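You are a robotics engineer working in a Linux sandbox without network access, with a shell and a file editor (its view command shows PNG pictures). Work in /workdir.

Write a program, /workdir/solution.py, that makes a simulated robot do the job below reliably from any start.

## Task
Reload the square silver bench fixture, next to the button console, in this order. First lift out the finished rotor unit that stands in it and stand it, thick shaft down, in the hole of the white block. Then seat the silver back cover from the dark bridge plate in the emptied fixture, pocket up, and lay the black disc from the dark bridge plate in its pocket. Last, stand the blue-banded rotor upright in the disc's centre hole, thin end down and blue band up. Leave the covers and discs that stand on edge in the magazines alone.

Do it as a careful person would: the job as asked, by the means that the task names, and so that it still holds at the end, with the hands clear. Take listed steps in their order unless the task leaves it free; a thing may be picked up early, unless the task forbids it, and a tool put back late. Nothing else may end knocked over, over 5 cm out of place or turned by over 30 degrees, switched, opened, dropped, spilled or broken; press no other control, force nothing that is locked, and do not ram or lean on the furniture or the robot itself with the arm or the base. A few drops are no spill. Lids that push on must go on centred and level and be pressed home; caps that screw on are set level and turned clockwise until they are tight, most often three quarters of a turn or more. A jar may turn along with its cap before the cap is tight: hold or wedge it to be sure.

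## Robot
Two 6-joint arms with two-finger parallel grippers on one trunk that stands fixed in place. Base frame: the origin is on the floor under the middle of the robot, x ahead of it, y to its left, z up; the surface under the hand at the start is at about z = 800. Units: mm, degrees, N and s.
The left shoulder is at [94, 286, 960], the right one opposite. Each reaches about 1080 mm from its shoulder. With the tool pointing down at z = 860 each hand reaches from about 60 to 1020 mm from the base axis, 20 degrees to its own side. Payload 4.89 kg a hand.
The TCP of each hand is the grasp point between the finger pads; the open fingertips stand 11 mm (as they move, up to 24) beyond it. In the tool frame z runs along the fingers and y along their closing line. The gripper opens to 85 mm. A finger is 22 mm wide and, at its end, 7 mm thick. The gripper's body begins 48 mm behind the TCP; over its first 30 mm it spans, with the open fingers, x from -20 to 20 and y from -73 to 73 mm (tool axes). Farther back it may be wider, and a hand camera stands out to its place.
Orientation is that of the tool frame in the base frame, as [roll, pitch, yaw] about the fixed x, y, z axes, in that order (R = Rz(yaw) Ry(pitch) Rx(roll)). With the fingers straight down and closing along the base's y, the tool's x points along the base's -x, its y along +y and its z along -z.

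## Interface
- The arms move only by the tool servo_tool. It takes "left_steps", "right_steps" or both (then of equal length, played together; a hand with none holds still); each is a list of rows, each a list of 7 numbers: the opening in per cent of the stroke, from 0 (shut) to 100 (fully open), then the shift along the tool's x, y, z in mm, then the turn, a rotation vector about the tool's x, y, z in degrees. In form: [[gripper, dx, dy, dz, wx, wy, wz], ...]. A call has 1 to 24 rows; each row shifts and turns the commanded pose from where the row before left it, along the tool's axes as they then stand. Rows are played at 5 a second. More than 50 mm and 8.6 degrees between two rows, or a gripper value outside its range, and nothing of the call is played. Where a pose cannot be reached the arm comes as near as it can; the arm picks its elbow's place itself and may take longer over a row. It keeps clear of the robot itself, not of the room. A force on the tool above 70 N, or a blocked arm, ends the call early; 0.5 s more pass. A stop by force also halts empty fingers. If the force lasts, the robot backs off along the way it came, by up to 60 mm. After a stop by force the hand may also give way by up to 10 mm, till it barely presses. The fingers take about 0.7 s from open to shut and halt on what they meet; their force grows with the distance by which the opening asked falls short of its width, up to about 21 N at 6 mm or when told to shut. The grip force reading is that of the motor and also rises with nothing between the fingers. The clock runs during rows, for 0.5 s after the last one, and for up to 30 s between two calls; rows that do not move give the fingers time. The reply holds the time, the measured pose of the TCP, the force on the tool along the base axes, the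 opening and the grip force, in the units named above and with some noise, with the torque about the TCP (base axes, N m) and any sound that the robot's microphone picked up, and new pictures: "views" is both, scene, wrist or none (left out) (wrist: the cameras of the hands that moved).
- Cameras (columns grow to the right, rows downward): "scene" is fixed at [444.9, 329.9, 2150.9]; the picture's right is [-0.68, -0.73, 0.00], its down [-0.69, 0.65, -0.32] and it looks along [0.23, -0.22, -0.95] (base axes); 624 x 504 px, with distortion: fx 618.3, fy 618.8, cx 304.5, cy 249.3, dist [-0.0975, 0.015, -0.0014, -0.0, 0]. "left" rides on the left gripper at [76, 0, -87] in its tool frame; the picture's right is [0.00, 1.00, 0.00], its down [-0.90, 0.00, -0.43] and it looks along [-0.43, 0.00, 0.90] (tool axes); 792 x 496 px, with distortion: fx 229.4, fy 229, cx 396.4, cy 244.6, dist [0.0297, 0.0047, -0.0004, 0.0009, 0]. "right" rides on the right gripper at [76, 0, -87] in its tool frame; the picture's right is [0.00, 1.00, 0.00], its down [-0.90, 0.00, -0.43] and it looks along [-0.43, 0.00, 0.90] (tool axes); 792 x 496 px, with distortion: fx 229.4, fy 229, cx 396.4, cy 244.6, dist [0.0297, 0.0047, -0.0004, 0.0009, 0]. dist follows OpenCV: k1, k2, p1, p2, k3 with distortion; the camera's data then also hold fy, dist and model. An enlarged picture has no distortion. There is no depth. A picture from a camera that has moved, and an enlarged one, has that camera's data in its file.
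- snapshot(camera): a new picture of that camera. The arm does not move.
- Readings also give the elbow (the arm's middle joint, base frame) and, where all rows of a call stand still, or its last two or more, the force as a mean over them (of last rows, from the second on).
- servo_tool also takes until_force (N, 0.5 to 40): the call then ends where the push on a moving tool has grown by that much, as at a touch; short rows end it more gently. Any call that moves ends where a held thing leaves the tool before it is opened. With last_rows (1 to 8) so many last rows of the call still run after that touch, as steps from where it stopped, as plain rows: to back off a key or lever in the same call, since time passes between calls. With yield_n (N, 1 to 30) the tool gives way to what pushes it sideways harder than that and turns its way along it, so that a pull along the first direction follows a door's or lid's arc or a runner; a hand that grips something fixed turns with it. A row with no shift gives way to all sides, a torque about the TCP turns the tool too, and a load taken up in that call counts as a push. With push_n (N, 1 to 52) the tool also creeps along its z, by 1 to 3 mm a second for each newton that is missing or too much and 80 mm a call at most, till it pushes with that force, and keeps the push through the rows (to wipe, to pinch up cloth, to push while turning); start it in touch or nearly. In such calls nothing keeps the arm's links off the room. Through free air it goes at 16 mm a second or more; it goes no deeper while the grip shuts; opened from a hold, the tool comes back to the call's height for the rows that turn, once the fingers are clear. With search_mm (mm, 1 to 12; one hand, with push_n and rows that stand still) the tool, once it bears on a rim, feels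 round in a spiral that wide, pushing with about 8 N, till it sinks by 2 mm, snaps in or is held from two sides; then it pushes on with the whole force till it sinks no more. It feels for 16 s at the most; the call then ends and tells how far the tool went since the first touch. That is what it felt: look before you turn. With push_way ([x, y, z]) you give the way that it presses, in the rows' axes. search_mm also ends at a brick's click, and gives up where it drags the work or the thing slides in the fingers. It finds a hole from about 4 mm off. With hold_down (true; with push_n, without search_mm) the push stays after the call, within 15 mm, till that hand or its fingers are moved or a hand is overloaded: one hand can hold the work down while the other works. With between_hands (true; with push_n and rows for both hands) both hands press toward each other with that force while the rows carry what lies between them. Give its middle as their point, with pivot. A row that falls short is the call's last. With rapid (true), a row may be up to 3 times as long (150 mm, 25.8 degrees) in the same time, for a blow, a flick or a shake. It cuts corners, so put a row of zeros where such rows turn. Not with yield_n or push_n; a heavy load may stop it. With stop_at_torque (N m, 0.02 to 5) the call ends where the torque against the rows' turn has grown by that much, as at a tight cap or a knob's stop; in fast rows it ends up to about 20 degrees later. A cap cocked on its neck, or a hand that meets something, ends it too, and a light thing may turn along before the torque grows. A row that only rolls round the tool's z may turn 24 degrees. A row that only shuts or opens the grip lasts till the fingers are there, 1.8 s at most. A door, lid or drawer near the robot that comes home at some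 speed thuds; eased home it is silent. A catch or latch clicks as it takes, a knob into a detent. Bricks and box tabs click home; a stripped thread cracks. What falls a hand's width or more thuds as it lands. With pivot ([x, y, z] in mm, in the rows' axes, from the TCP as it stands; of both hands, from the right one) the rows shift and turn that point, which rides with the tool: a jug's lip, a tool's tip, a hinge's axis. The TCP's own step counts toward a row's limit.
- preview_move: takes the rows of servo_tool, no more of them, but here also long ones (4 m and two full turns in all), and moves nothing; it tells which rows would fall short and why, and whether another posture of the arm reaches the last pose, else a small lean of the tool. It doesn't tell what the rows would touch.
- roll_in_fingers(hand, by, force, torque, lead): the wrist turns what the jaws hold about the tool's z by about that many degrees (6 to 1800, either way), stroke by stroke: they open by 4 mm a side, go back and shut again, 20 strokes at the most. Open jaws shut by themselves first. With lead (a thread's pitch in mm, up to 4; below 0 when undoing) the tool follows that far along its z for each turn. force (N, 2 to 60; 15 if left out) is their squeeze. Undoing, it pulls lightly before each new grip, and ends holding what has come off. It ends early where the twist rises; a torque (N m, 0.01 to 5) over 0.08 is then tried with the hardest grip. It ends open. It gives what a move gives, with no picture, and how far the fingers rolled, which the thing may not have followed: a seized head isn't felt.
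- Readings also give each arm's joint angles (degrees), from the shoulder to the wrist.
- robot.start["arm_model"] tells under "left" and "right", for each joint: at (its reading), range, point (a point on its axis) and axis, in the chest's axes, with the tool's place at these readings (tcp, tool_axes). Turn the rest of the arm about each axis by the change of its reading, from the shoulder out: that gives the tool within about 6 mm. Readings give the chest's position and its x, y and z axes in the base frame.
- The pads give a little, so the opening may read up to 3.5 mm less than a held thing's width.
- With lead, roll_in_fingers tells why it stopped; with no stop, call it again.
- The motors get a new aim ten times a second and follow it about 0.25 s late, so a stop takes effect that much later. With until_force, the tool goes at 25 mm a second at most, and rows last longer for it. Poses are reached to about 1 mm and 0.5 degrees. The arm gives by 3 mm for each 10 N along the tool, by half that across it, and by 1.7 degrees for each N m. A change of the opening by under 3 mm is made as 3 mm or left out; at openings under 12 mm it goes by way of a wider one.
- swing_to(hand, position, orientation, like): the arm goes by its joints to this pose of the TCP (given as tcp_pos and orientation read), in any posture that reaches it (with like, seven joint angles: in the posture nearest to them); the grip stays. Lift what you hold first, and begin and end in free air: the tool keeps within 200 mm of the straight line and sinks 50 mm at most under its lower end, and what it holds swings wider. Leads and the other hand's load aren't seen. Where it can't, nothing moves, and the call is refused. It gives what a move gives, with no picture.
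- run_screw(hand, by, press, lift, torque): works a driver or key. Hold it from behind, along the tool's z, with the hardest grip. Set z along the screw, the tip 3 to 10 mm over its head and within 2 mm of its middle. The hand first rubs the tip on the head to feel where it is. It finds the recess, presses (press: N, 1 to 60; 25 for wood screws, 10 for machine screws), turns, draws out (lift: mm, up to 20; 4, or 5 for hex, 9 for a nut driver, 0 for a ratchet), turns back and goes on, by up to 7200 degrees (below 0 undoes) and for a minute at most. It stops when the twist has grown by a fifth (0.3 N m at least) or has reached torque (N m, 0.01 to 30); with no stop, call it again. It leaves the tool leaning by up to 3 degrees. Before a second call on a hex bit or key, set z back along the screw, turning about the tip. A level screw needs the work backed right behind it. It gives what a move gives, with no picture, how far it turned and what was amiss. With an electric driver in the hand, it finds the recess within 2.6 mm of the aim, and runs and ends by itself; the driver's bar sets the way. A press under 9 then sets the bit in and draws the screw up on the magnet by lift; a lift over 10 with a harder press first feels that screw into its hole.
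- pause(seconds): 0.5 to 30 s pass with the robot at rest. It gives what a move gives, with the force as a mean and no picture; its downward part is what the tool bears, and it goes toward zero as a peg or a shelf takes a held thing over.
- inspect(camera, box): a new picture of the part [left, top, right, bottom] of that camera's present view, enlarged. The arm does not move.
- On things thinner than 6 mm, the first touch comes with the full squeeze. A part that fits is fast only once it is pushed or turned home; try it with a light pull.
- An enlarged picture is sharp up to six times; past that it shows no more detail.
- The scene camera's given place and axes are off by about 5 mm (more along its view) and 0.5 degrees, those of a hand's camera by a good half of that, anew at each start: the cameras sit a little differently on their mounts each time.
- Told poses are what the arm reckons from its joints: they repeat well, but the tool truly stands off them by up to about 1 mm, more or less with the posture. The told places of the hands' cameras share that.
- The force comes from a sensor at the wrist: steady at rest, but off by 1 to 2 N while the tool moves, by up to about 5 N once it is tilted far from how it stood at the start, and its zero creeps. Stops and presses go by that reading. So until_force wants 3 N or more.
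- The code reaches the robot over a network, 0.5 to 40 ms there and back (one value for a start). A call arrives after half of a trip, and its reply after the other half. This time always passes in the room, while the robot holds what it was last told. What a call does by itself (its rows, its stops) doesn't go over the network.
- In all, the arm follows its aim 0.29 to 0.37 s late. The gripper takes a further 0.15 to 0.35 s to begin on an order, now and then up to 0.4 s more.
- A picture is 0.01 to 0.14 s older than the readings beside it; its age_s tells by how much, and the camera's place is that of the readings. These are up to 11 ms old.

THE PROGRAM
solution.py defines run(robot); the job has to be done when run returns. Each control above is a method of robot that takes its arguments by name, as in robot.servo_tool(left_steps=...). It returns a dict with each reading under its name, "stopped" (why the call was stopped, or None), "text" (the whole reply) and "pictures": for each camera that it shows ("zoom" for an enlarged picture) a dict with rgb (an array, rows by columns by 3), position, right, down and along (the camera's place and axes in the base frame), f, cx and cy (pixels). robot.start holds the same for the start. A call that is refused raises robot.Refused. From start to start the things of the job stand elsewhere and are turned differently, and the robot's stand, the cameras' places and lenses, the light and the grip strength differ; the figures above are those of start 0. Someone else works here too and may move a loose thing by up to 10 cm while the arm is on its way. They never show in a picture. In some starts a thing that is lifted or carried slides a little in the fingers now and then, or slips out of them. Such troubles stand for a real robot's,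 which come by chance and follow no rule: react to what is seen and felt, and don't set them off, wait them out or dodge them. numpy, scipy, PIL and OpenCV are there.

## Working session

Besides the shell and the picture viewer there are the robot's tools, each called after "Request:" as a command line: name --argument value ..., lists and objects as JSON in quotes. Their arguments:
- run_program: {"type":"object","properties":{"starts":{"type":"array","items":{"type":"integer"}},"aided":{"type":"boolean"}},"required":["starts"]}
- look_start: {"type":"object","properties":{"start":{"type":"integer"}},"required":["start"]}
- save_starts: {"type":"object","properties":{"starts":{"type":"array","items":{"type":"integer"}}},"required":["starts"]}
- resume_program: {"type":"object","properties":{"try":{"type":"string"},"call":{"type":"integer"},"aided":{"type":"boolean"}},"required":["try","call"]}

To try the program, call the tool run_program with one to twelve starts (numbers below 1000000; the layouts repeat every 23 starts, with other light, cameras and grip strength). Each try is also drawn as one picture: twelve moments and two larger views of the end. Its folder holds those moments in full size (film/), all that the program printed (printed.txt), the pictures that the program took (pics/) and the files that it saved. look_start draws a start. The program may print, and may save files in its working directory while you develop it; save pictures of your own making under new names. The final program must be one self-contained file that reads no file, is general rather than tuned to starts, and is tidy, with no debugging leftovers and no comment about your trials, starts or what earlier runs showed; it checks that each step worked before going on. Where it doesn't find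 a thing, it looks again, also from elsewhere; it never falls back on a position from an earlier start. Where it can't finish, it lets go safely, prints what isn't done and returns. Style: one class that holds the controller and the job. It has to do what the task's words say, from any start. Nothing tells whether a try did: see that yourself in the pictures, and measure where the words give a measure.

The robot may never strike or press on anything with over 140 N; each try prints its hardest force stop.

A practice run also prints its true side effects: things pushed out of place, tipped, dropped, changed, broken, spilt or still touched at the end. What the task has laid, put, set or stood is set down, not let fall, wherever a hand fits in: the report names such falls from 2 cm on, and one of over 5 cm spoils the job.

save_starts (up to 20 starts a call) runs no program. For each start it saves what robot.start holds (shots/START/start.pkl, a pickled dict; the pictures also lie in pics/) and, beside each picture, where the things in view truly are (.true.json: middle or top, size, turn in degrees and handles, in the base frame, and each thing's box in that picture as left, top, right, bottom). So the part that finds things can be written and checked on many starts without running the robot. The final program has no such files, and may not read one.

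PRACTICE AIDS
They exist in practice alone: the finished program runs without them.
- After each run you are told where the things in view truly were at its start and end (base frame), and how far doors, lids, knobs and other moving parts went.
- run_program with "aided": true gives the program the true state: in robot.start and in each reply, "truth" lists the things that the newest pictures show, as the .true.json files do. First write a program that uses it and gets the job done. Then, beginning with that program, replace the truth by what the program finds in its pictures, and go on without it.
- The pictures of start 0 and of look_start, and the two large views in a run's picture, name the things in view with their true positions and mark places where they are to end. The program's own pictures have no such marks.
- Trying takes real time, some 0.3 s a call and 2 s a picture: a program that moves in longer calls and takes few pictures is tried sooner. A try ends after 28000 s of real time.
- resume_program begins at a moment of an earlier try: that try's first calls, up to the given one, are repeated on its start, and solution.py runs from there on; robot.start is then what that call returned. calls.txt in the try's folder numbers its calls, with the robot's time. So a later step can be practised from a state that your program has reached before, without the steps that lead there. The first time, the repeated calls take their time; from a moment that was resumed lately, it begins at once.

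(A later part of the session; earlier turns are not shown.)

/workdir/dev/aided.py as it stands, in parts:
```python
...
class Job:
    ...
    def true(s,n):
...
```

View /workdir/pics/m.png

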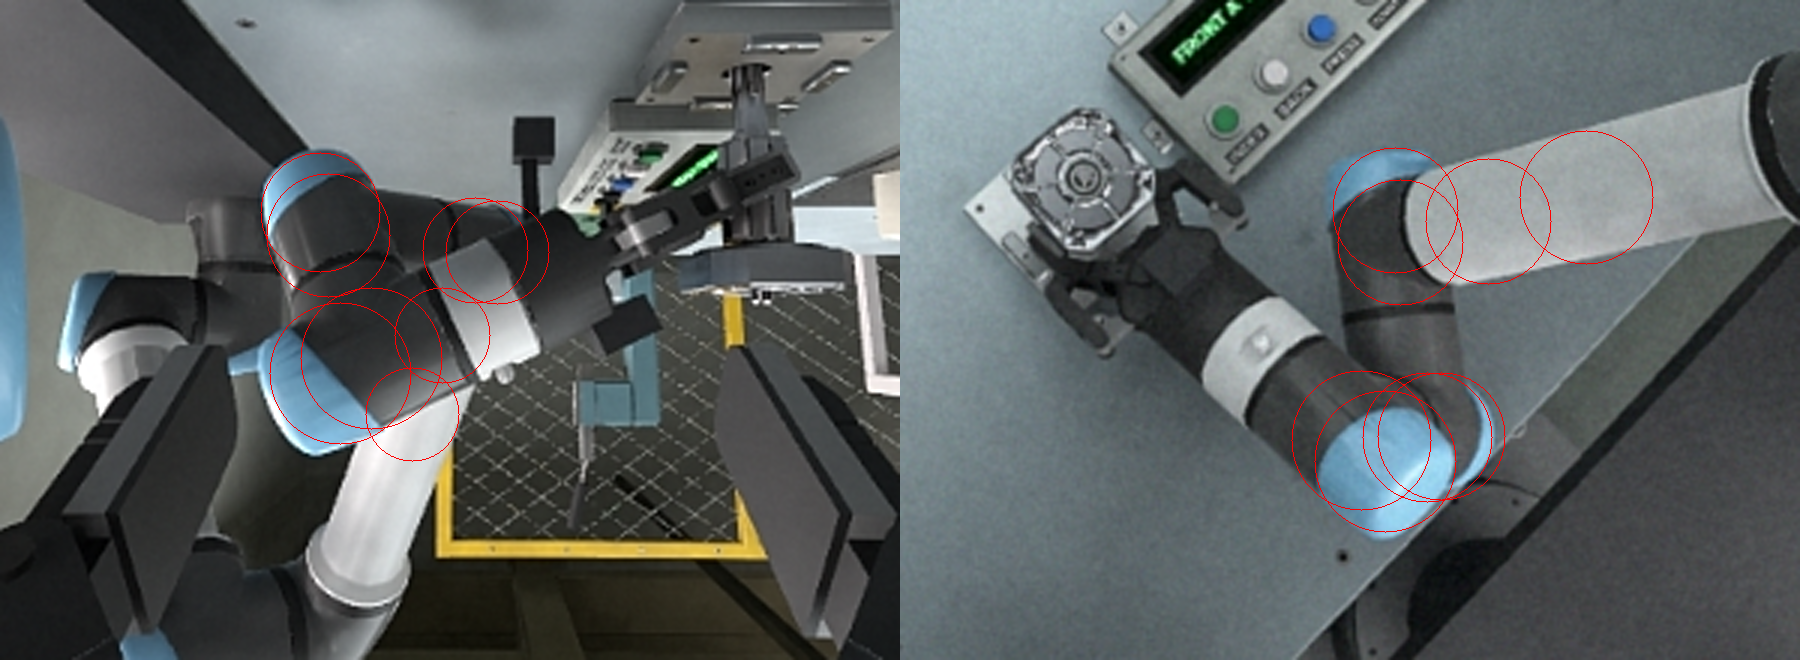

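```bash
cd /workdir; ls; ls dev; ls runs; wc -l dev/*.py; cat dev/aided.py
```

```text
dev
pics
runs
shots
solution.py
start0
tab.py
aided.py
base.py
e1.py
e2.py
e3.py
kin.py
mont.py
rect.py
zv.py
003_start0
004_start0
005_start0
006_start0
007_start0
007_start1
007_start2
007_start4
007_start5
007_start7
008_start0
008_start1
  304 dev/aided.py
   53 dev/base.py
   26 dev/e1.py
   23 dev/e2.py
   20 dev/e3.py
   36 dev/kin.py
   13 dev/mont.py
   17 dev/rect.py
    9 dev/zv.py
  501 total
import numpy as np, cv2, pickle
from scipy.spatial.transform import Rotation
np.set_printoptions(precision=1,suppress=True,linewidth=170)
UP=np.array([0.,0.,1.]); DOWN=np.diag([-1.,1.,-1.]); SIDE={'left':1,'right':-1}
BENCH,PLATE=800.,806.
def unit(v): return np.asarray(v,float)/np.linalg.norm(v)
def frame(p=(0,0,0),yaw=0.,pitch=0.,roll=0.):
    T=np.eye(4); T[:3,:3]=Rotation.from_euler('ZYX',[yaw,pitch,roll],degrees=True).as_matrix(); T[:3,3]=p; return T
def tool(p,az=0.,tilt=0.,lean=0.):
    T=frame(p,az,-tilt,lean); T[:3,:3]=T[:3,:3]@DOWN; return T
def tool_angles(T):
    a=Rotation.from_matrix(T[:3,:3]@DOWN).as_euler('ZYX',degrees=True); return a*[1,-1,1]
def shifted(T,d):
    T=T.copy(); T[:3,3]+=d; return T
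def apply(T,P): return np.asarray(P,float)@T[:3,:3].T+T[:3,3]
inv=np.linalg.inv
def yaw_of(T): return np.degrees(np.arctan2(T[1,0],T[0,0]))
def tip(gap): return min(24.,np.sqrt(57.1**2-(gap/2-4.9)**2)-32.)
def between(A,B,step,turn):
    a,b=tool_angles(A),tool_angles(B)
    n=int(max(1,np.ceil(np.linalg.norm(B[:3,3]-A[:3,3])/step),np.ceil(np.linalg.norm(b-a)/turn)))
    return [tool(A[:3,3]+(B[:3,3]-A[:3,3])*i/n,*(a+(b-a)*i/n)) for i in range(1,n+1)]
def project(pic,P):
    P=np.atleast_2d(P)-pic['position']; z=P@pic['along']; x=P@pic['right']/z; y=P@pic['down']/z
    if 'dist' in pic:
        k1,k2,p1,p2,k3=pic['dist']; r2=x*x+y*y; g=1+k1*r2+k2*r2**2+k3*r2**3
        x,y=x*g+2*p1*x*y+p2*(r2+2*x*x),y*g+p1*(r2+2*y*y)+2*p2*x*y
    return np.stack([pic['f']*x+pic['cx'],pic.get('fy',pic['f'])*y+pic['cy']],-1)
# hull: spheres (x,y,z,r) in own frame
def ringof(r,z,n=12,s=0.): return [(r*np.cos(a),r*np.sin(a),z,s) for a in np.arange(n)*2*np.pi/n]
HULL={'unit':[(0,0,z,10) for z in (10,30,50)]+[(0,0,z,22) for z in (80,110)]+ringof(38,145,12,12),
      'cover':ringof(47,0)+ringof(47,24),'disc':ringof(30,0)+ringof(30,9),
      'rotor':[(0,0,z,r) for z,r in ((6,6),(22,9),(45,20),(65,20),(85,20),(115,11),(135,11),(151,10))]}
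class Trouble(Exception): pass
class Lost(Exception): pass
class Job:
    def __init__(s,robot):
        s.robot=robot; s.last=robot.start; s.at={}; s.held={'left':None,'right':None}; s.opening={'left':85.,'right':85.}
        s.base={h:np.add(robot.start['chest position'],robot.start['arm_model'][h]['point'][0]) for h in SIDE}
        s.views=dict(robot.start['pictures']); s.n=0; s.truth={}; s.note(robot.start)
    def note(s,r):
        for t in r.get('truth',[]): s.truth[t['name']]=t
    def tcp(s,h):
        r,p,y=s.last[h+'_orientation']; return frame(s.last[h+'_tcp_pos'],y,p,r)
    def arm(s,h,T,bend=12.):
        t=T[:3,2]; W=T[:3,3]-242*t; d=W-s.base[h]; rho=np.hypot(d[0],d[1])
        if rho<250: return None
        a=np.arctan2(d[1],d[0])+SIDE[h]*np.arcsin(134/rho); u=np.array([np.cos(a),np.sin(a),0]); v=np.cross(UP,u)
        if abs(t@v)>0.93: return None
        w=unit(np.cross(t,v)); A=d-100*w; r,z=A@u,A[2]; c=(r*r+z*z-425**2-392**2)/(2*425*392)
        if c>np.cos(np.radians(bend)) or c<np.cos(np.radians(150)): return None
        q4=np.arccos(c); q2=np.arctan2(r,z)-np.arctan2(392*np.sin(q4),425+392*np.cos(q4))
        if np.cross(w,t)@T[:3,1]<np.cos(np.radians(160)): return None
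        elbow=s.base[h]+425*(np.sin(q2)*u+np.cos(q2)*UP)-7*SIDE[h]*v
        w2=W-100*w; w1=w2+127*SIDE[h]*v
        return np.array([[*P,58.] for P in (W,w2,(w1+w2)/2,w1,w1*.8+elbow*.2,w1*.6+elbow*.4)])
    def hand_hull(s,gap):
        e=tip(gap); y=gap/2; P=[]
        for sx in(-1,1):
            for sy in(-1,1):
                P+=[(11*sx,sy*y,e,0),(11*sx,sy*(y+7),e,0),(11*sx,sy*(y+13),e-5,0),(11*sx,sy*(y+13),e-25,0)]
        fingers=len(P)
        for sx in(-1,1):
            for sy in(-1,1):
                P+=[(10*sx,sy*(y+24),e-50,8),(10*sx,sy*(y/2+43),-60,8),(10*sx,sy*62,-80,10)]
        P+=[(0,0,-68,20)]+[(0,0,z,40) for z in(-125,-160,-200)]
        P+=[(x,y,z,4) for x,z in((75,-117),(102,-105),(92,-84),(64,-95)) for y in(-14,14)]
        P+=[(-44,0,-95,18),(-44,0,-112,18)]
        return np.array(P,float),fingers
    def obstacles(s,skip=()):
        B=[]; F=s.at['fixture']
        def add(T,c,half,top,foot=700,rnd=0): B.append((*apply(T,c)[:2],np.radians(yaw_of(T)),*half,(top-foot)/2,(top+foot)/2,rnd))
        add(F,(0,-258,0),(66,162),852); add(F,(10,-380,0),(24,24),870); add(F,(-5,-565,0),(58,112),824)
        add(F,(800,650,0),(320,330),1300); add(F,(640,720,0),(320,300),1300)
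        for n,T in s.at.items():
            if n in skip or any(v and v[0]==n for v in s.held.values()): continue
            z=T[2,3]
            if n=='fixture': add(T,(0,0,0),(57,57),z+28)
            elif n=='block': add(T,(0,0,0),(55,55),z+68)
            elif n=='cover': add(T,(0,0,0),(20,20),z+24,rnd=20)
            elif n=='disc': add(T,(0,0,0),(0,0),z+9,rnd=30)
            elif T[2,2]>.9:
                add(T,(0,0,0),(0,0),z+160,rnd=20)
                if n=='unit': add(T,(0,0,0),(0,0),z+157,z+130,48)
            else: add(T@frame(pitch=-90),(80,0,0),(80,20),z+20)
        return np.array(B)
    def room(s,h,T,gap,boxes,load=None,bend=12.):
        links=s.arm(h,T,bend)
        if links is None: return -1e3
        H,nf=s.hand_hull(gap)
        if load is not None:
            L=np.array(HULL[load[0]],float); L[:,:3]=apply(load[1],L[:,:3]); H=np.vstack([L,H]); nf+=len(L)
        H[:,:3]=apply(T,H[:,:3]); S=np.vstack([H,links])
        d=S[:,None,:2]-boxes[:,:2]; c,sn=np.cos(boxes[:,2]),np.sin(boxes[:,2])
        a,b=abs(d[...,0]*c+d[...,1]*sn)-boxes[:,3],abs(d[...,1]*c-d[...,0]*sn)-boxes[:,4]
        flat=np.hypot(np.maximum(a,0),np.maximum(b,0))+np.minimum(np.maximum(a,b),0)-boxes[:,7]
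        q=np.stack([flat,abs(S[:,None,2]-boxes[:,6])-boxes[:,5]],-1)
        dist=np.linalg.norm(np.maximum(q,0),axis=-1)+np.minimum(q.max(-1),0)-S[:,None,3]
        return min(dist.min(),(S[nf:,2]-S[nf:,3]).min()-PLATE)
    def within_reach(s,h,T):
        for _ in range(30):
            if s.arm(h,T,14.) is not None: break
            T=shifted(T,10*unit((s.base[h]-T[:3,3])*[1,1,0]))
        return T
    def servo(s,h,rows,**k):
        for i in range(0,len(rows),24):
            s.last=s.robot.servo_tool(**{h+'_steps':rows[i:i+24]},**k); s.note(s.last)
            if s.last['stopped']:
                print('   stopped:',s.last['stopped'][:100] if 'as was asked' not in s.last['stopped'] else 'touch',s.last[h+'_tcp_pos'],s.last[h+'_wrist_force'],s.last[h+'_finger_gap'])
                if 'left the tool' in s.last['stopped']: raise Lost(h)
                break
        return s.last['stopped']
    def follow(s,h,way,step=45.,turn=7.5,**k):
        A=s.tcp(h); rows=[]; g=s.opening[h]/.85
        for goal in way:
            for B in between(A,goal,step,turn):
                D=inv(A)@B; rows.append([g,*D[:3,3].tolist(),*Rotation.from_matrix(D[:3,:3]).as_rotvec(degrees=True).tolist()]); A=B
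        return s.servo(h,rows,**k)
    def travel(s,h,goal):
        A=s.tcp(h); boxes=s.obstacles(); load=s.held[h]; gap=s.last[h+'_finger_gap']
        need=min(20.,s.room(h,A,gap,boxes,load,4.)-1,s.room(h,goal,gap,boxes,load,4.)-1)
        top=max(A[2,3],goal[2,3]); ways=[[goal]]
        for z in top+np.array([0,25,50,80,120,170,230]):
            ways.append([s.within_reach(h,shifted(T,(z-T[2,3])*UP)) for T in(A,goal)]+[goal])
        for way in ways:
            P=[T for a,b in zip([A]+way,way) for T in between(a,b,20,7)]
            if all(s.room(h,T,gap,boxes,load,4.)>=need for T in P): break
        else: raise Trouble('no way')
        if s.follow(h,way,30. if load else 45.,6. if load else 7.5): raise Trouble('stopped on the way')
        s.settle(h,goal)
    def settle(s,h,goal):
        for _ in range(2):
            D=inv(s.tcp(h))@goal
            if np.linalg.norm(D[:3,3])<.7 and Rotation.from_matrix(D[:3,:3]).magnitude()<.006: break
            s.follow(h,[goal])
    def fingers(s,h,gap,n=1):
        s.opening[h]=gap; s.servo(h,[[gap/.85,0,0,0,0,0,0]]*n); return s.last[h+'_finger_gap']
    # ---- looking (aided)
    def shoot(s,cam,P,tag):
        v=s.robot.snapshot(camera=cam); s.note(v); full=v['pictures'][cam]
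        q=project(full,P); lo,hi=q.min(0),q.max(0); H,W=full['rgb'].shape[:2]
        box=[int(max(0,lo[0])),int(max(0,lo[1])),int(min(W,hi[0])),int(min(H,hi[1]))]
        r=s.robot.inspect(camera=cam,box=box); s.note(r); s.n+=1
        d=dict(zoom=r['pictures']['zoom'],full=full,truth=dict(s.truth),at=dict(s.at),held=dict(s.held),cam=cam,tag=tag,reading={k:v for k,v in s.last.items() if k!='pictures'})
        pickle.dump(d,open('%02d_%s.pkl'%(s.n,tag),'wb'))
    def true(s,n):
        t=s.truth.get({'unit':'pressed rotor unit','cover':'back cover','disc':'inertia disc','rotor':'blue banded rotor','fixture':'bench fixture nest','block':'unit stand well'}[n])
        if n=='block':
            w=s.truth.get('white unit stand'); t=t or w; return frame([*(t.get('top') or t['centre'])[:2],PLATE],t['yaw'])
        if n=='fixture': return frame([*t['top'][:2],BENCH],0)
        c=np.array(t['centre'],float)
        if n=='rotor':
            if t['tilt']>45: return frame(c,t['yaw']+90,90)@frame((0,0,-80))
            return frame(c-80*UP,0)
        if n=='unit': return frame(c-80*UP,0)
        return frame(c-{'cover':12,'disc':4}[n]*UP,t['yaw'])
    def bounds(s,n,T=None):
        T=s.at[n] if T is None else T
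        r,z0,z1={'unit':(55,-5,165),'cover':(58,-5,30),'disc':(42,-5,15),'rotor':(32,-10,170),'fixture':(70,10,30),'block':(80,60,75)}[n]
        return apply(T,[(r*np.cos(a),r*np.sin(a),z) for a in np.arange(8)*np.pi/4 for z in(z0,z1)])
    def see(s,h,n,tag=''):
        s.shoot(h,s.bounds(n),n+tag); old=s.at[n]; s.at[n]=s.true(n); d=np.linalg.norm(s.at[n][:3,3]-old[:3,3])
        if d>3: print('  ',n,'MOVED by',round(d,1),old[:3,3],s.at[n][:3,3],yaw_of(old),yaw_of(s.at[n]))
        return d
    def see_held(s,h,also):
        n,G=s.held[h]; T=s.tcp(h)@G
        s.shoot(h,np.vstack([s.bounds(n,T)]),n+'_held')
        if also: s.see(h,also,'_under')
        t=s.truth[{'unit':'pressed rotor unit','cover':'back cover','disc':'inertia disc','rotor':'blue banded rotor'}[n]]
        c=apply(T,(0,0,{'unit':80,'rotor':80,'cover':12,'disc':4.5}[n])); d=np.array(t['centre'])-c
        print('   held',n,'off by',d,'tilt',t['tilt'],'yaw',t['yaw'],'exp',round(yaw_of(T),1),'gap',s.last[h+'_finger_gap'],'F',s.last[h+'_wrist_force'],'T',s.last[h+'_torque'])
        if np.linalg.norm(d)>25: raise Lost(h)
        s.held[h]=(n,inv(s.tcp(h))@shifted(T,d))
    # ---- grips
    def grips(s,n,second=False):
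        if n=='unit':
            for k in range(4): yield 0,frame(yaw=90*k)@tool((2,0,146),0,46),85.,80.
        if n=='cover':
            for t in range(0,56,4):
                for k in range(4):
                    c,sn=np.cos(np.radians(t)),np.sin(np.radians(t)); e=tip(79)
                    yield t,frame(yaw=90*k)@tool((-e*sn+11*c*min(1,t/45),0,10+e*c+11*sn),0,t),85.,80.
        if n=='disc':
            for t in range(0,44,4):
                for az in range(-90,91,15):
                    c,sn=np.cos(np.radians(t)),np.sin(np.radians(t)); e=tip(58)
                    yield t+abs(az)/30,frame(yaw=az-yaw_of(s.at[n]))@tool((-e*sn+8*c*min(1,t/35),0,2+e*c+11*sn),0,t),76.,59.
        if n=='rotor':
            T=s.at[n]; az=np.degrees(np.arctan2(T[1,2],T[0,2]))
            for t in ([-45] if second else range(0,52,4)):
                for hgt in (72,60,50,42):
                  for lean in ([0] if second else (0,10,-10,20,-20)):
                    X=frame(apply(T,(0,0,hgt)),az,0,lean)@tool((0,0,0),0,t); H,nf=s.hand_hull(40)
                    low=min(apply(X,s.hand_hull(g)[0][:nf,:3])[:,2].min() for g in(40,56))
                    back=max(8,(T[2,3]-20+2-low)/-X[2,2])
                    if back<17: yield abs(t)+(72-hgt)+abs(lean),inv(T)@X@frame((0,0,-back)),56.,40.
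    def plan(s,n,hands,ends=None,second=False):
        boxes=s.obstacles([n]+(['fixture'] if n=='unit' else [])); best=None
        for cost,G,opening,width in s.grips(n,second):
            T=s.at[n]@G
            if abs(tool_angles(T)[0])>140: continue
            for h in hands:
                r=min(s.room(h,X,opening,boxes) for X in(T,T@frame((0,0,-30)),T@frame((0,0,-60)),shifted(T,15*UP)))
                c=cost+2*max(0,20-r)+(8 if s.arm(h,T,25.) is None else 0)+abs(tool_angles(T)[0])/45
                if r>4 and(best is None or c<best[0]): best=(c,h,G,opening,width,r)
        if best is None: raise Trouble('no grip on '+n)
        print('plan',n,best[1],tool_angles(s.at[n]@best[2]),'room',round(best[5],1))
        return best[1:5]
    def park(s,h):
        goal=tool((430,470*SIDE[h],1090))
        if np.linalg.norm(s.tcp(h)[:3,3]-goal[:3,3])>20: s.travel(h,goal)
    def pick(s,n,hands,second=False):
        for _ in range(4):
            h,G,opening,width=s.plan(n,hands,second=second)
            s.park('left' if h=='right' else 'right')
            s.opening[h]=opening
            s.travel(h,s.within_reach(h,shifted(s.at[n]@G@frame((0,0,-60)),50*UP)))
            if s.see(h,n,'_far')>3: continue
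            s.travel(h,s.at[n]@G@frame((0,0,-50)))
            if s.see(h,n,'_near')>3: continue
            T=s.at[n]@G; s.settle(h,T@frame((0,0,-50)))
            if s.follow(h,[T],5,until_force=8):
                s.follow(h,[T@frame((0,0,-50))]); continue
            s.settle(h,T)
            if s.see(h,n,'_in')>3:
                s.follow(h,[T@frame((0,0,-50))]); continue
            gap=s.fingers(h,0); gap=s.fingers(h,0,2)
            print('   gap',gap,s.last[h+'_finger_force'],'F',s.last[h+'_wrist_force'],'T',s.last[h+'_torque'])
            if abs(gap-width)<5:
                s.held[h]=(n,inv(s.tcp(h))@s.at[n]); return h
            s.fingers(h,opening); s.follow(h,[T@frame((0,0,-50))])
        raise Trouble('pick '+n)
    def lift(s,h,d):
        s.follow(h,[s.within_reach(h,shifted(s.tcp(h),d*UP))],8); s.fingers(h,0,3)
        print('   lifted',s.last[h+'_finger_gap'],'F',s.last[h+'_wrist_force'],'T',s.last[h+'_torque'],s.last['stopped'])
    def pose_for(s,h,n,T,yaws,skip,hover):
        best=None; boxes=s.obstacles(skip)
        for y in yaws:
            X=T@frame(yaw=y); P=X@inv(s.held[h][1]); az=tool_angles(P)[0]
            if abs(az)>140: continue
            r=min(s.room(h,shifted(P,d*UP),s.last[h+'_finger_gap'],boxes,None,8.) for d in(0,hover))
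            d=P[:3,3]-s.base[h]; c=2*max(0,30-r)+abs(az-np.degrees(np.arctan2(d[1],d[0])))/10
            if r>3 and(best is None or c<best[0]): best=(c,y,r)
        if best is None: raise Trouble('no pose to put '+n)
        return best[1]
    def put(s,h,n,target,seat,yaws,hover,near,open_to):
        y=s.pose_for(h,n,seat(),yaws,[target,'fixture','cover'],hover)
        goal=lambda d: shifted(seat()@frame(yaw=y)@inv(s.held[h][1]),d*UP)
        s.travel(h,goal(hover)); s.see_held(h,target); s.settle(h,goal(hover))
        s.follow(h,[goal(near)],5,until_force=6); s.settle(h,goal(near)); s.see_held(h,None); s.settle(h,goal(near))
        st=s.follow(h,[goal(5)],3,until_force=5) or s.follow(h,[goal(-5)],1.2,until_force=4)
        print('   put',n,'height over seat',(s.tcp(h)@s.held[h][1])[:3,3]-seat()[:3,3],s.last[h+'_wrist_force'],bool(st))
        s.at[n]=seat()@frame(yaw=y); s.held[h]=None; s.fingers(h,open_to); print('   opened',s.last[h+'_wrist_force'],s.last[h+'_tcp_pos'])
        s.follow(h,[s.tcp(h)@frame((0,0,-60))],10); s.see(h,n,'_put')
        print('   now',{k:v for k,v in s.truth[{'unit':'pressed rotor unit','cover':'back cover','disc':'inertia disc','rotor':'blue banded rotor'}[n]].items() if k in('centre','tilt','yaw')})
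    def run(s):
        for n in('fixture','unit','cover','disc','rotor'): s.at[n]=s.true(n)
        for h in SIDE: s.park(h)
        F=s.at['fixture']
        s.shoot('scene',apply(F,[(x,y,0) for x in(230,570) for y in(-540,320)]),'plate'); s.shoot('scene',s.bounds('unit'),'sunit')
        s.at['block']=s.true('block') if 'unit stand well' in s.truth or 'white unit stand' in s.truth else F@frame((400,-400,6))
        for h in SIDE:
            s.shoot(h,apply(s.tcp(h),[(x,y,z) for x in(-12,12) for y in(-62,62) for z in(-28,14)]),'fingers')
        b=s.at['block'][:3,3]; s.travel('right',s.within_reach('right',tool(b+[-40,0,170],0,20))); s.see('right','block')
        def unit_():
            h=s.pick('unit',['right']); s.lift(h,36)
            s.put(h,'unit','block',lambda:frame(s.at['block'][:3,3]+6*UP),range(0,360,5),80,68,85)
        def cover_():
            h=s.pick('cover',SIDE); s.lift(h,20)
            s.put(h,'cover','fixture',lambda:s.at['fixture']@frame((0,0,20)),range(0,360,90),35,12,85)
        def disc_():
            h=s.pick('disc',SIDE); s.lift(h,20)
            s.put(h,'disc','cover',lambda:s.at['cover']@frame((0,0,22)),range(0,360,15),30,8,68)
        def fetch_():
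            h=s.pick('rotor',SIDE); s.lift(h,15)
            yaw=-90 if h=='left' else 90
            spot=frame(apply(F,(160,60*SIDE[h],20)),yaw,90)@frame((0,0,-70))
            T=s.tcp(h)@s.held[h][1]; roll=frame(yaw=yaw-np.degrees(np.arctan2(T[1,2],T[0,2])))@T
            roll[:3,3]=spot[:3,3]
            s.put(h,'rotor',None,lambda:roll,[0],25,10,56)
            s.robot.pause(seconds=3); s.see(h,'rotor','_rest')
        def rotor_():
            h=s.pick('rotor',SIDE,True); s.lift(h,15)
            s.travel(h,shifted(s.tcp(h),70*UP))
            s.put(h,'rotor','disc',lambda:frame(s.at['disc'][:3,3]-15*UP),range(0,360,10),45,29,56)
        for f in (unit_,cover_,disc_,fetch_,rotor_):
            if f==cover_:
                s.park('right'); s.travel('left',tool(F[:3,3]+[20,0,110],-20,0)); s.see('left','fixture')
            for _ in range(3):
                try: f(); break
                except Lost as e:
                    h=e.args[0]; n,G=s.held[h]; print('LOST',n,'t',s.last['t'],'at',(s.tcp(h)@G)[:3,3]); s.held[h]=None
                    s.fingers(h,85); s.shoot(h,s.bounds(n,s.tcp(h)@G),n+'_lost'); s.follow(h,[s.tcp(h)@frame((0,0,-80))]); s.at.pop(n); s.park(h)
                    s.shoot('scene',apply(F,[(x,y,0) for x in(-100,570) for y in(-540,320)]),'plate')
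                    s.at[n]=s.true(n); t=s.truth[{'unit':'pressed rotor unit','cover':'back cover','disc':'inertia disc','rotor':'blue banded rotor'}[n]]; print('   LIES',t)
                    if n!='rotor' and t['tilt']>10: raise Trouble('fallen')
        for h in SIDE: s.park(h)
        s.park(h); s.shoot('scene',s.bounds('rotor'),'end')
def run(robot):
    j=Job(robot)
    global print
    f=open('log.txt','w'); print=lambda *a: (f.write(' '.join(map(str,a))+'\n'),f.flush())
    try: j.run()
    except Trouble as e: print('TROUBLE',e)
```

```bash
cd /workdir; cat dev/rect.py dev/mont.py dev/zv.py dev/kin.py; ls runs/007_start1 runs/007_start7 runs/006_start0 runs/005_start0; cat runs/007_start1/log.txt; python3 -c "
import json
for t in json.load(open('shots/0/pics/000_scene.true.json')): print(t)"
```

```text
import sys; sys.path.insert(0,'/workdir/dev')
from base import *
from mont import mont
def rect(pic,o,u,v,ru,rv,s=4,grid=10):
    if isinstance(pic,str): pic=pickle.load(open(pic,'rb'))
    U,V=np.meshgrid(np.arange(ru[0],ru[1],1/s),np.arange(rv[1],rv[0],-1/s))
    P=np.array(o,float)+U[...,None]*np.array(u,float)+V[...,None]*np.array(v,float)
    q=project(pic,P.reshape(-1,3)).reshape(*U.shape,2).astype(np.float32)
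    im=cv2.remap(pic['rgb'],q[...,0],q[...,1],cv2.INTER_CUBIC)[...,::-1].copy()
    if grid:
        ov=im.copy()
        for a in range(int(np.ceil(ru[0]/grid))*grid,int(ru[1]),grid):
            x=int(round((a-ru[0])*s)); cv2.line(ov,(x,0),(x,9999),(0,255,0),1); cv2.putText(im,str(a),(x+1,12),0,0.35,(0,0,255));cv2.putText(ov,str(a),(x+1,12),0,0.35,(0,0,255))
        for a in range(int(np.ceil(rv[0]/grid))*grid,int(rv[1]),grid):
            y=int(round((rv[1]-a)*s)); cv2.line(ov,(0,y),(9999,y),(0,255,0),1); cv2.putText(im,str(a),(1,y-2),0,0.35,(0,0,255));cv2.putText(ov,str(a),(1,y-2),0,0.35,(0,0,255))
        im=cv2.addWeighted(im,.7,ov,.3,0)
    return im
import sys,cv2,numpy as np
def mont(out,files,cols=2,W=792,H=500):
    ims=[]
    for f in files:
        im=cv2.imread(f) if isinstance(f,str) else f
        s=min(W/im.shape[1],H/im.shape[0]); im=cv2.resize(im,None,fx=s,fy=s,interpolation=cv2.INTER_AREA if s<1 else cv2.INTER_CUBIC)
        if im.ndim==2: im=cv2.cvtColor(im,cv2.COLOR_GRAY2BGR)
        c=np.zeros((H,W,3),np.uint8); c[:im.shape[0],:im.shape[1]]=im[:H,:W]; ims.append(c)
    while len(ims)%cols: ims.append(ims[0]*0)
    cv2.imwrite(out,np.vstack([np.hstack(ims[i:i+cols]) for i in range(0,len(ims),cols)]))
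if __name__=='__main__':
    cols,W,H=map(int,sys.argv[1].split(','))
    mont('/workdir/pics/m.png',sys.argv[2:],cols,W,H)
import sys,pickle,cv2; sys.path.insert(0,'/workdir/dev')
from mont import mont
cols,W,H=map(int,sys.argv[1].split(','))
ims=[]
for f in sys.argv[2:]:
    k='zoom'
    if f.endswith(':f'): f=f[:-2]; k='full'
    im=pickle.load(open(f,'rb'))[k]['rgb'][...,::-1].copy(); cv2.putText(im,f[-32:],(5,20),0,.7,(0,255,255),2); ims.append(im)
mont('/workdir/pics/m.png',ims,cols,W,H)
import sys; sys.path.insert(0,'/workdir/dev')
from base import *
import json
Z=np.array([0,0,1.])
def ik(h,p,R):
    s=1 if h=='left' else -1
    base=np.array([60,420*s,960.]); t=R[:,2]; W=np.asarray(p,float)-242*t-base
    a=np.arctan2(W[1],W[0])+s*np.arcsin(134/np.hypot(W[0],W[1]))
    u=np.array([np.cos(a),np.sin(a),0]); v=np.cross(Z,u); w=unit(np.cross(t,v))
    A=W-100*w; r,z=A@u,A[2]; c=(r*r+z*z-425**2-392**2)/(2*425*392)
    if c>1: return None
    q4=np.arccos(c); q2=np.arctan2(r,z)-np.arctan2(392*np.sin(q4),425+392*np.cos(q4))
    phi=np.arctan2(-w[2],w@u); q6=np.pi/2+s*np.arcsin(t@v)
    y0=np.cross(w,t); q7=-s*np.arctan2(np.cross(y0,R[:,1])@t,y0@R[:,1])
    return np.degrees([-s*a,q2,0,q4,q2+q4-phi,q6,q7])
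def truth(s):
    T={}
    for c in ['scene','left','right']:
        for t in json.load(open(f'/workdir/shots/{s%23}/pics/000_{c}.true.json'))['things']: T[t['name']]=t
    return T
if __name__=='__main__':
    print(ik('left',[950,216,900],ori(-10,30)),ik('right',[930,-70,900],ori(0,25)),ik('left',[550,260,900],ori(-90,75)),ik('right',[700,-50,1100],ori(90,80)))
    def mint(p,azs,hands=('left','right')):
        for t in range(0,70,1):
            for h in hands:
                for az in azs:
                    q=ik(h,p,ori(az,t))
                    if q is not None and q[3]>12: return '%s t%2d az%4d'%(h[0],t,(az+180)%360-180)
        return 'none        '
    for s in range(23):
        T=truth(s); o=[]
        o.append('block '+(mint(T['unit stand well']['top'][:2]+[1030],range(-60,60,5)) if 'unit stand well' in T else '?           '))
        c=T['back cover']; o.append('cover '+mint(c['centre'][:2]+[832],[c['yaw']+90*k for k in range(4)]))
        o.append('disc '+mint(T['inertia disc']['centre'][:2]+[830],range(-60,60,5)))
        r=T['blue banded rotor']['centre']; o.append('rotor '+mint([r[0]-10,r[1],835],[0])+' '+mint([r[0]-35,r[1],835],[0]))
        print(s,' | '.join(o))
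runs/005_start0:
01_plate.pkl
02_sunit.pkl
03_fingers.pkl
04_fingers.pkl
05_block.pkl
06_unit_far.pkl
07_unit_near.pkl
08_unit_in.pkl
09_unit_held.pkl
10_block_under.pkl
11_unit_held.pkl
12_unit_put.pkl
13_fixture.pkl
14_cover_far.pkl
15_cover_near.pkl
16_cover_far.pkl
17_cover_near.pkl
18_cover_in.pkl
19_cover_held.pkl
20_fixture_under.pkl
21_cover_held.pkl
22_cover_put.pkl
23_disc_far.pkl
24_disc_near.pkl
25_disc_in.pkl
26_disc_held.pkl
27_cover_under.pkl
28_disc_held.pkl
29_disc_put.pkl
calls.txt
film
film.png
pics
printed.txt
solution.py

runs/006_start0:
01_plate.pkl
02_sunit.pkl
03_fingers.pkl
04_fingers.pkl
05_block.pkl
06_unit_far.pkl
07_unit_near.pkl
08_unit_in.pkl
09_unit_held.pkl
10_block_under.pkl
11_unit_held.pkl
12_unit_put.pkl
13_fixture.pkl
14_cover_far.pkl
15_cover_near.pkl
16_cover_in.pkl
17_cover_held.pkl
18_fixture_under.pkl
19_cover_held.pkl
20_cover_put.pkl
21_disc_far.pkl
22_disc_near.pkl
23_disc_in.pkl
calls.txt
film
film.png
pics
printed.txt
solution.py

runs/007_start1:
01_plate.pkl
02_sunit.pkl
03_fingers.pkl
04_fingers.pkl
05_block.pkl
06_unit_far.pkl
07_unit_near.pkl
08_unit_in.pkl
09_unit_held.pkl
10_block_under.pkl
11_unit_held.pkl
12_unit_put.pkl
13_fixture.pkl
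14_cover_far.pkl
15_cover_near.pkl
16_cover_in.pkl
17_cover_lost.pkl
18_plate.pkl
19_cover_far.pkl
20_cover_near.pkl
21_cover_in.pkl
22_cover_held.pkl
23_fixture_under.pkl
24_cover_held.pkl
25_cover_put.pkl
26_disc_far.pkl
27_disc_near.pkl
28_disc_in.pkl
29_disc_held.pkl
30_cover_under.pkl
31_disc_held.pkl
32_disc_put.pkl
33_rotor_far.pkl
34_rotor_near.pkl
35_rotor_in.pkl
36_rotor_held.pkl
37_rotor_held.pkl
38_rotor_put.pkl
39_rotor_rest.pkl
40_rotor_far.pkl
41_rotor_near.pkl
42_rotor_in.pkl
43_rotor_held.pkl
44_disc_under.pkl
45_rotor_held.pkl
46_rotor_put.pkl
47_end.pkl
calls.txt
film
film.png
log.txt
pics
printed.txt
solution.py

runs/007_start7:
01_plate.pkl
02_sunit.pkl
03_fingers.pkl
04_fingers.pkl
05_block.pkl
06_unit_far.pkl
07_unit_near.pkl
08_unit_in.pkl
09_unit_held.pkl
10_block_under.pkl
11_unit_held.pkl
12_unit_put.pkl
13_fixture.pkl
14_cover_far.pkl
15_cover_near.pkl
16_cover_in.pkl
17_cover_held.pkl
18_fixture_under.pkl
19_cover_held.pkl
20_cover_put.pkl
21_disc_far.pkl
22_disc_near.pkl
23_disc_in.pkl
24_disc_held.pkl
25_cover_under.pkl
26_disc_held.pkl
27_disc_put.pkl
28_rotor_far.pkl
29_rotor_near.pkl
30_rotor_in.pkl
31_rotor_held.pkl
32_rotor_held.pkl
33_rotor_put.pkl
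34_rotor_rest.pkl
35_rotor_far.pkl
36_rotor_near.pkl
37_rotor_in.pkl
38_rotor_held.pkl
39_disc_under.pkl
40_rotor_held.pkl
41_rotor_put.pkl
42_end.pkl
calls.txt
film
film.png
log.txt
pics
printed.txt
solution.py
plan unit right [ 0. 46.  0.] room 94.7
   gap 80.0 36.3 F [0.5, -0.5, 2.2] T [-0.03, 0.01, 0.03]
   lifted 80.0 F [0.7, 0.0, -13.0] T [-0.01, -0.05, 0.04] None
   held unit off by [ 1.4  1.5 -2. ] tilt 1 yaw -85.0 exp 5.0 gap 80.0 F [0.4, 0.5, -12.5] T [-0.06, -0.02, 0.0]
   stopped: touch [1037.6, -330.3, 1034.8] [0.3, 0.3, -12.8] 80.0
   held unit off by [ 0.5 -0.3 -6. ] tilt 2 yaw -85.0 exp 5.1 gap 80.0 F [0.4, 0.2, -12.5] T [-0.04, -0.01, 0.05]
   stopped: touch [1037.3, -330.1, 967.8] [1.4, 0.2, -9.2] 80.0
   put unit height over seat [0.9 0.7 0.9] [1.4, 0.2, -9.2] True
   opened [0.5, 0.4, -1.1] [1038.0, -331.0, 967.0]
   now {'centre': [1038.0, -328.0, 892.0], 'yaw': -86.0, 'tilt': 0}
plan cover left [-38.  36.   0.] room 37.2
   gap 80.0 36.3 F [1.7, 0.4, -0.5] T [0.0, 0.1, -0.07]
   lifted 80.0 F [1.1, 0.5, -3.7] T [-0.11, 0.04, -0.07] None
   stopped: stopped in row 1 (left hand): the held thing left the tool; the commanded pose is now the measured o [548.8, 25.6, 883.2] [1.4, 0.9, -1.1] 69.2
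LOST cover t 90.8 at [549.2  25.1 855.6]
   LIES {'name': 'back cover', 'centre': [554.0, 25.0, 836.0], 'size': [80.0, 80.0, 24.0], 'yaw': 0.0, 'tilt': 5, 'foot_top_z': [820.0, 851.0]}
plan cover left [ 0. -0.  0.] room 8.5
   gap 80.0 36.6 F [-0.8, 0.6, 3.6] T [-0.06, -0.05, 0.0]
   lifted 80.0 F [0.0, 0.4, -2.8] T [-0.05, 0.01, -0.01] None
   held cover off by [ 0.2 -0.6 -1.2] tilt 5 yaw 0.0 exp -0.0 gap 80.0 F [0.1, 0.2, -2.4] T [-0.02, 0.03, -0.01]
   held cover off by [0.3 0.6 0.3] tilt 5 yaw 0.0 exp -0.0 gap 80.0 F [0.0, 0.1, -0.9] T [-0.01, -0.01, 0.02]
   stopped: touch [549.9, 25.2, 847.2] [0.1, 0.1, -1.7] 80.0
   put cover height over seat [0.3 0.  3.1] [0.1, 0.1, -1.7] True
   opened [0.6, 0.0, 0.4] [549.8, 25.2, 847.3]
   now {'centre': [549.0, 25.0, 832.0], 'yaw': 0.0, 'tilt': 0}
plan disc left [15. 20. -0.] room 25.1
   gap 60.0 36.7 F [0.5, 0.1, 0.0] T [-0.02, 0.09, 0.01]
   lifted 60.0 F [1.0, 0.6, -2.6] T [-0.06, 0.1, -0.01] None
   held disc off by [ 0.1 -0.2  0.2] tilt 0 yaw -15.0 exp -15.0 gap 60.0 F [1.1, 0.5, -2.7] T [-0.07, 0.12, -0.03]
   held disc off by [ 0.2 -0.7  0. ] tilt 0 yaw -15.0 exp -15.0 gap 60.0 F [0.7, 0.3, -1.8] T [-0.04, 0.1, -0.02]
   stopped: touch [546.8, 26.8, 865.4] [0.5, 0.8, 0.7] 60.0
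   put disc height over seat [-0.2 -0.3 -0.7] [0.5, 0.8, 0.7] True
   opened [0.7, 0.4, 0.5] [546.8, 26.8, 865.4]
   disc MOVED by 9.1 [549.  25. 842.] [548.  25. 833.] -15.000000000000002 -15.999999999999996
   now {'centre': [548.0, 25.0, 837.0], 'yaw': -16.0, 'tilt': 0}
plan rotor right [0. 8. 0.] room 48.0
   gap 39.2 37.1 F [-2.2, -0.5, 0.7] T [0.01, -0.06, 0.01]
   lifted 39.2 F [0.7, 0.6, -8.2] T [-0.1, 0.11, -0.01] None
   held rotor off by [-0.2  0.9 -0.5] tilt 90 yaw -1.0 exp -90.1 gap 39.2 F [0.4, 0.3, -7.3] T [-0.09, 0.06, 0.0]
   held rotor off by [-0.1  0.7 -0.3] tilt 90 yaw -2.0 exp -116.3 gap 39.2 F [0.0, 0.2, -7.7] T [-0.07, 0.0, 0.02]
   stopped: touch [711.1, -35.8, 828.4] [0.0, -0.4, -5.6] 39.2
   put rotor height over seat [ 0.4  0.4 -0.2] [0.0, -0.4, -5.6] True
   opened [0.0, 0.2, -0.3] [710.7, -36.0, 828.4]
   now {'centre': [710.0, -25.0, 820.0], 'yaw': 0.0, 'tilt': 90}
plan rotor left [ 90. -45.  -0.] room 26.1
   gap 39.6 36.8 F [0.1, 1.2, 1.3] T [0.24, 0.07, -0.02]
   lifted 39.6 F [1.1, 0.5, -7.2] T [0.01, 0.1, -0.09] None
   held rotor off by [ 0.7 -1.1  0.3] tilt 0 yaw -49.0 exp -39.9 gap 39.6 F [0.8, 0.6, -7.6] T [-0.02, 0.11, -0.06]
   held rotor off by [-0.7  0.2  0.1] tilt 0 yaw -49.0 exp -40.0 gap 39.6 F [1.3, 1.0, -7.4] T [-0.04, 0.2, -0.1]
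   stopped: touch [543.3, 29.9, 895.0] [1.7, 1.2, -6.1] 39.6
   put rotor height over seat [ 0.1  0.7 -0.5] [1.7, 1.2, -6.1] True
   opened [1.2, 1.1, -0.3] [543.3, 29.9, 895.1]
   now {'centre': [549.0, 26.0, 898.0], 'yaw': -49.0, 'tilt': 0}
time_s
things
```

View /workdir/start0/pics/000_scene.png

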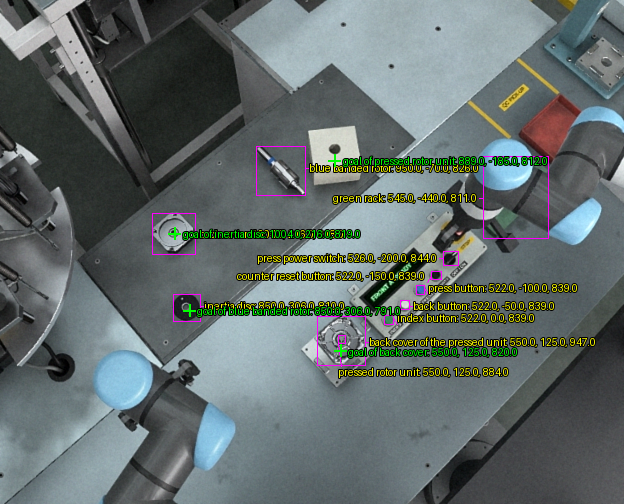

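```bash
cd /workdir; r=runs/007_start7; python3 dev/zv.py 4,480,330 $r/01_plate.pkl $r/02_sunit.pkl $r/03_fingers.pkl $r/05_block.pkl $r/06_unit_far.pkl $r/07_unit_near.pkl $r/08_unit_in.pkl $r/09_unit_held.pkl $r/10_block_under.pkl $r/11_unit_held.pkl $r/12_unit_put.pkl $r/13_fixture.pkl $r/14_cover_far.pkl $r/15_cover_near.pkl $r/16_cover_in.pkl $r/17_cover_held.pkl; cp pics/m.png pics/m1.png; python3 dev/zv.py 4,480,330 $r/18*.pkl $r/20*.pkl $r/21*.pkl $r/23*.pkl $r/24*.pkl $r/26*.pkl $r/27*.pkl $r/28*.pkl $r/30*.pkl $r/31*.pkl $r/34*.pkl $r/37*.pkl $r/38*.pkl $r/39*.pkl $r/40*.pkl $r/41*.pkl
```

```text
(no output)
```

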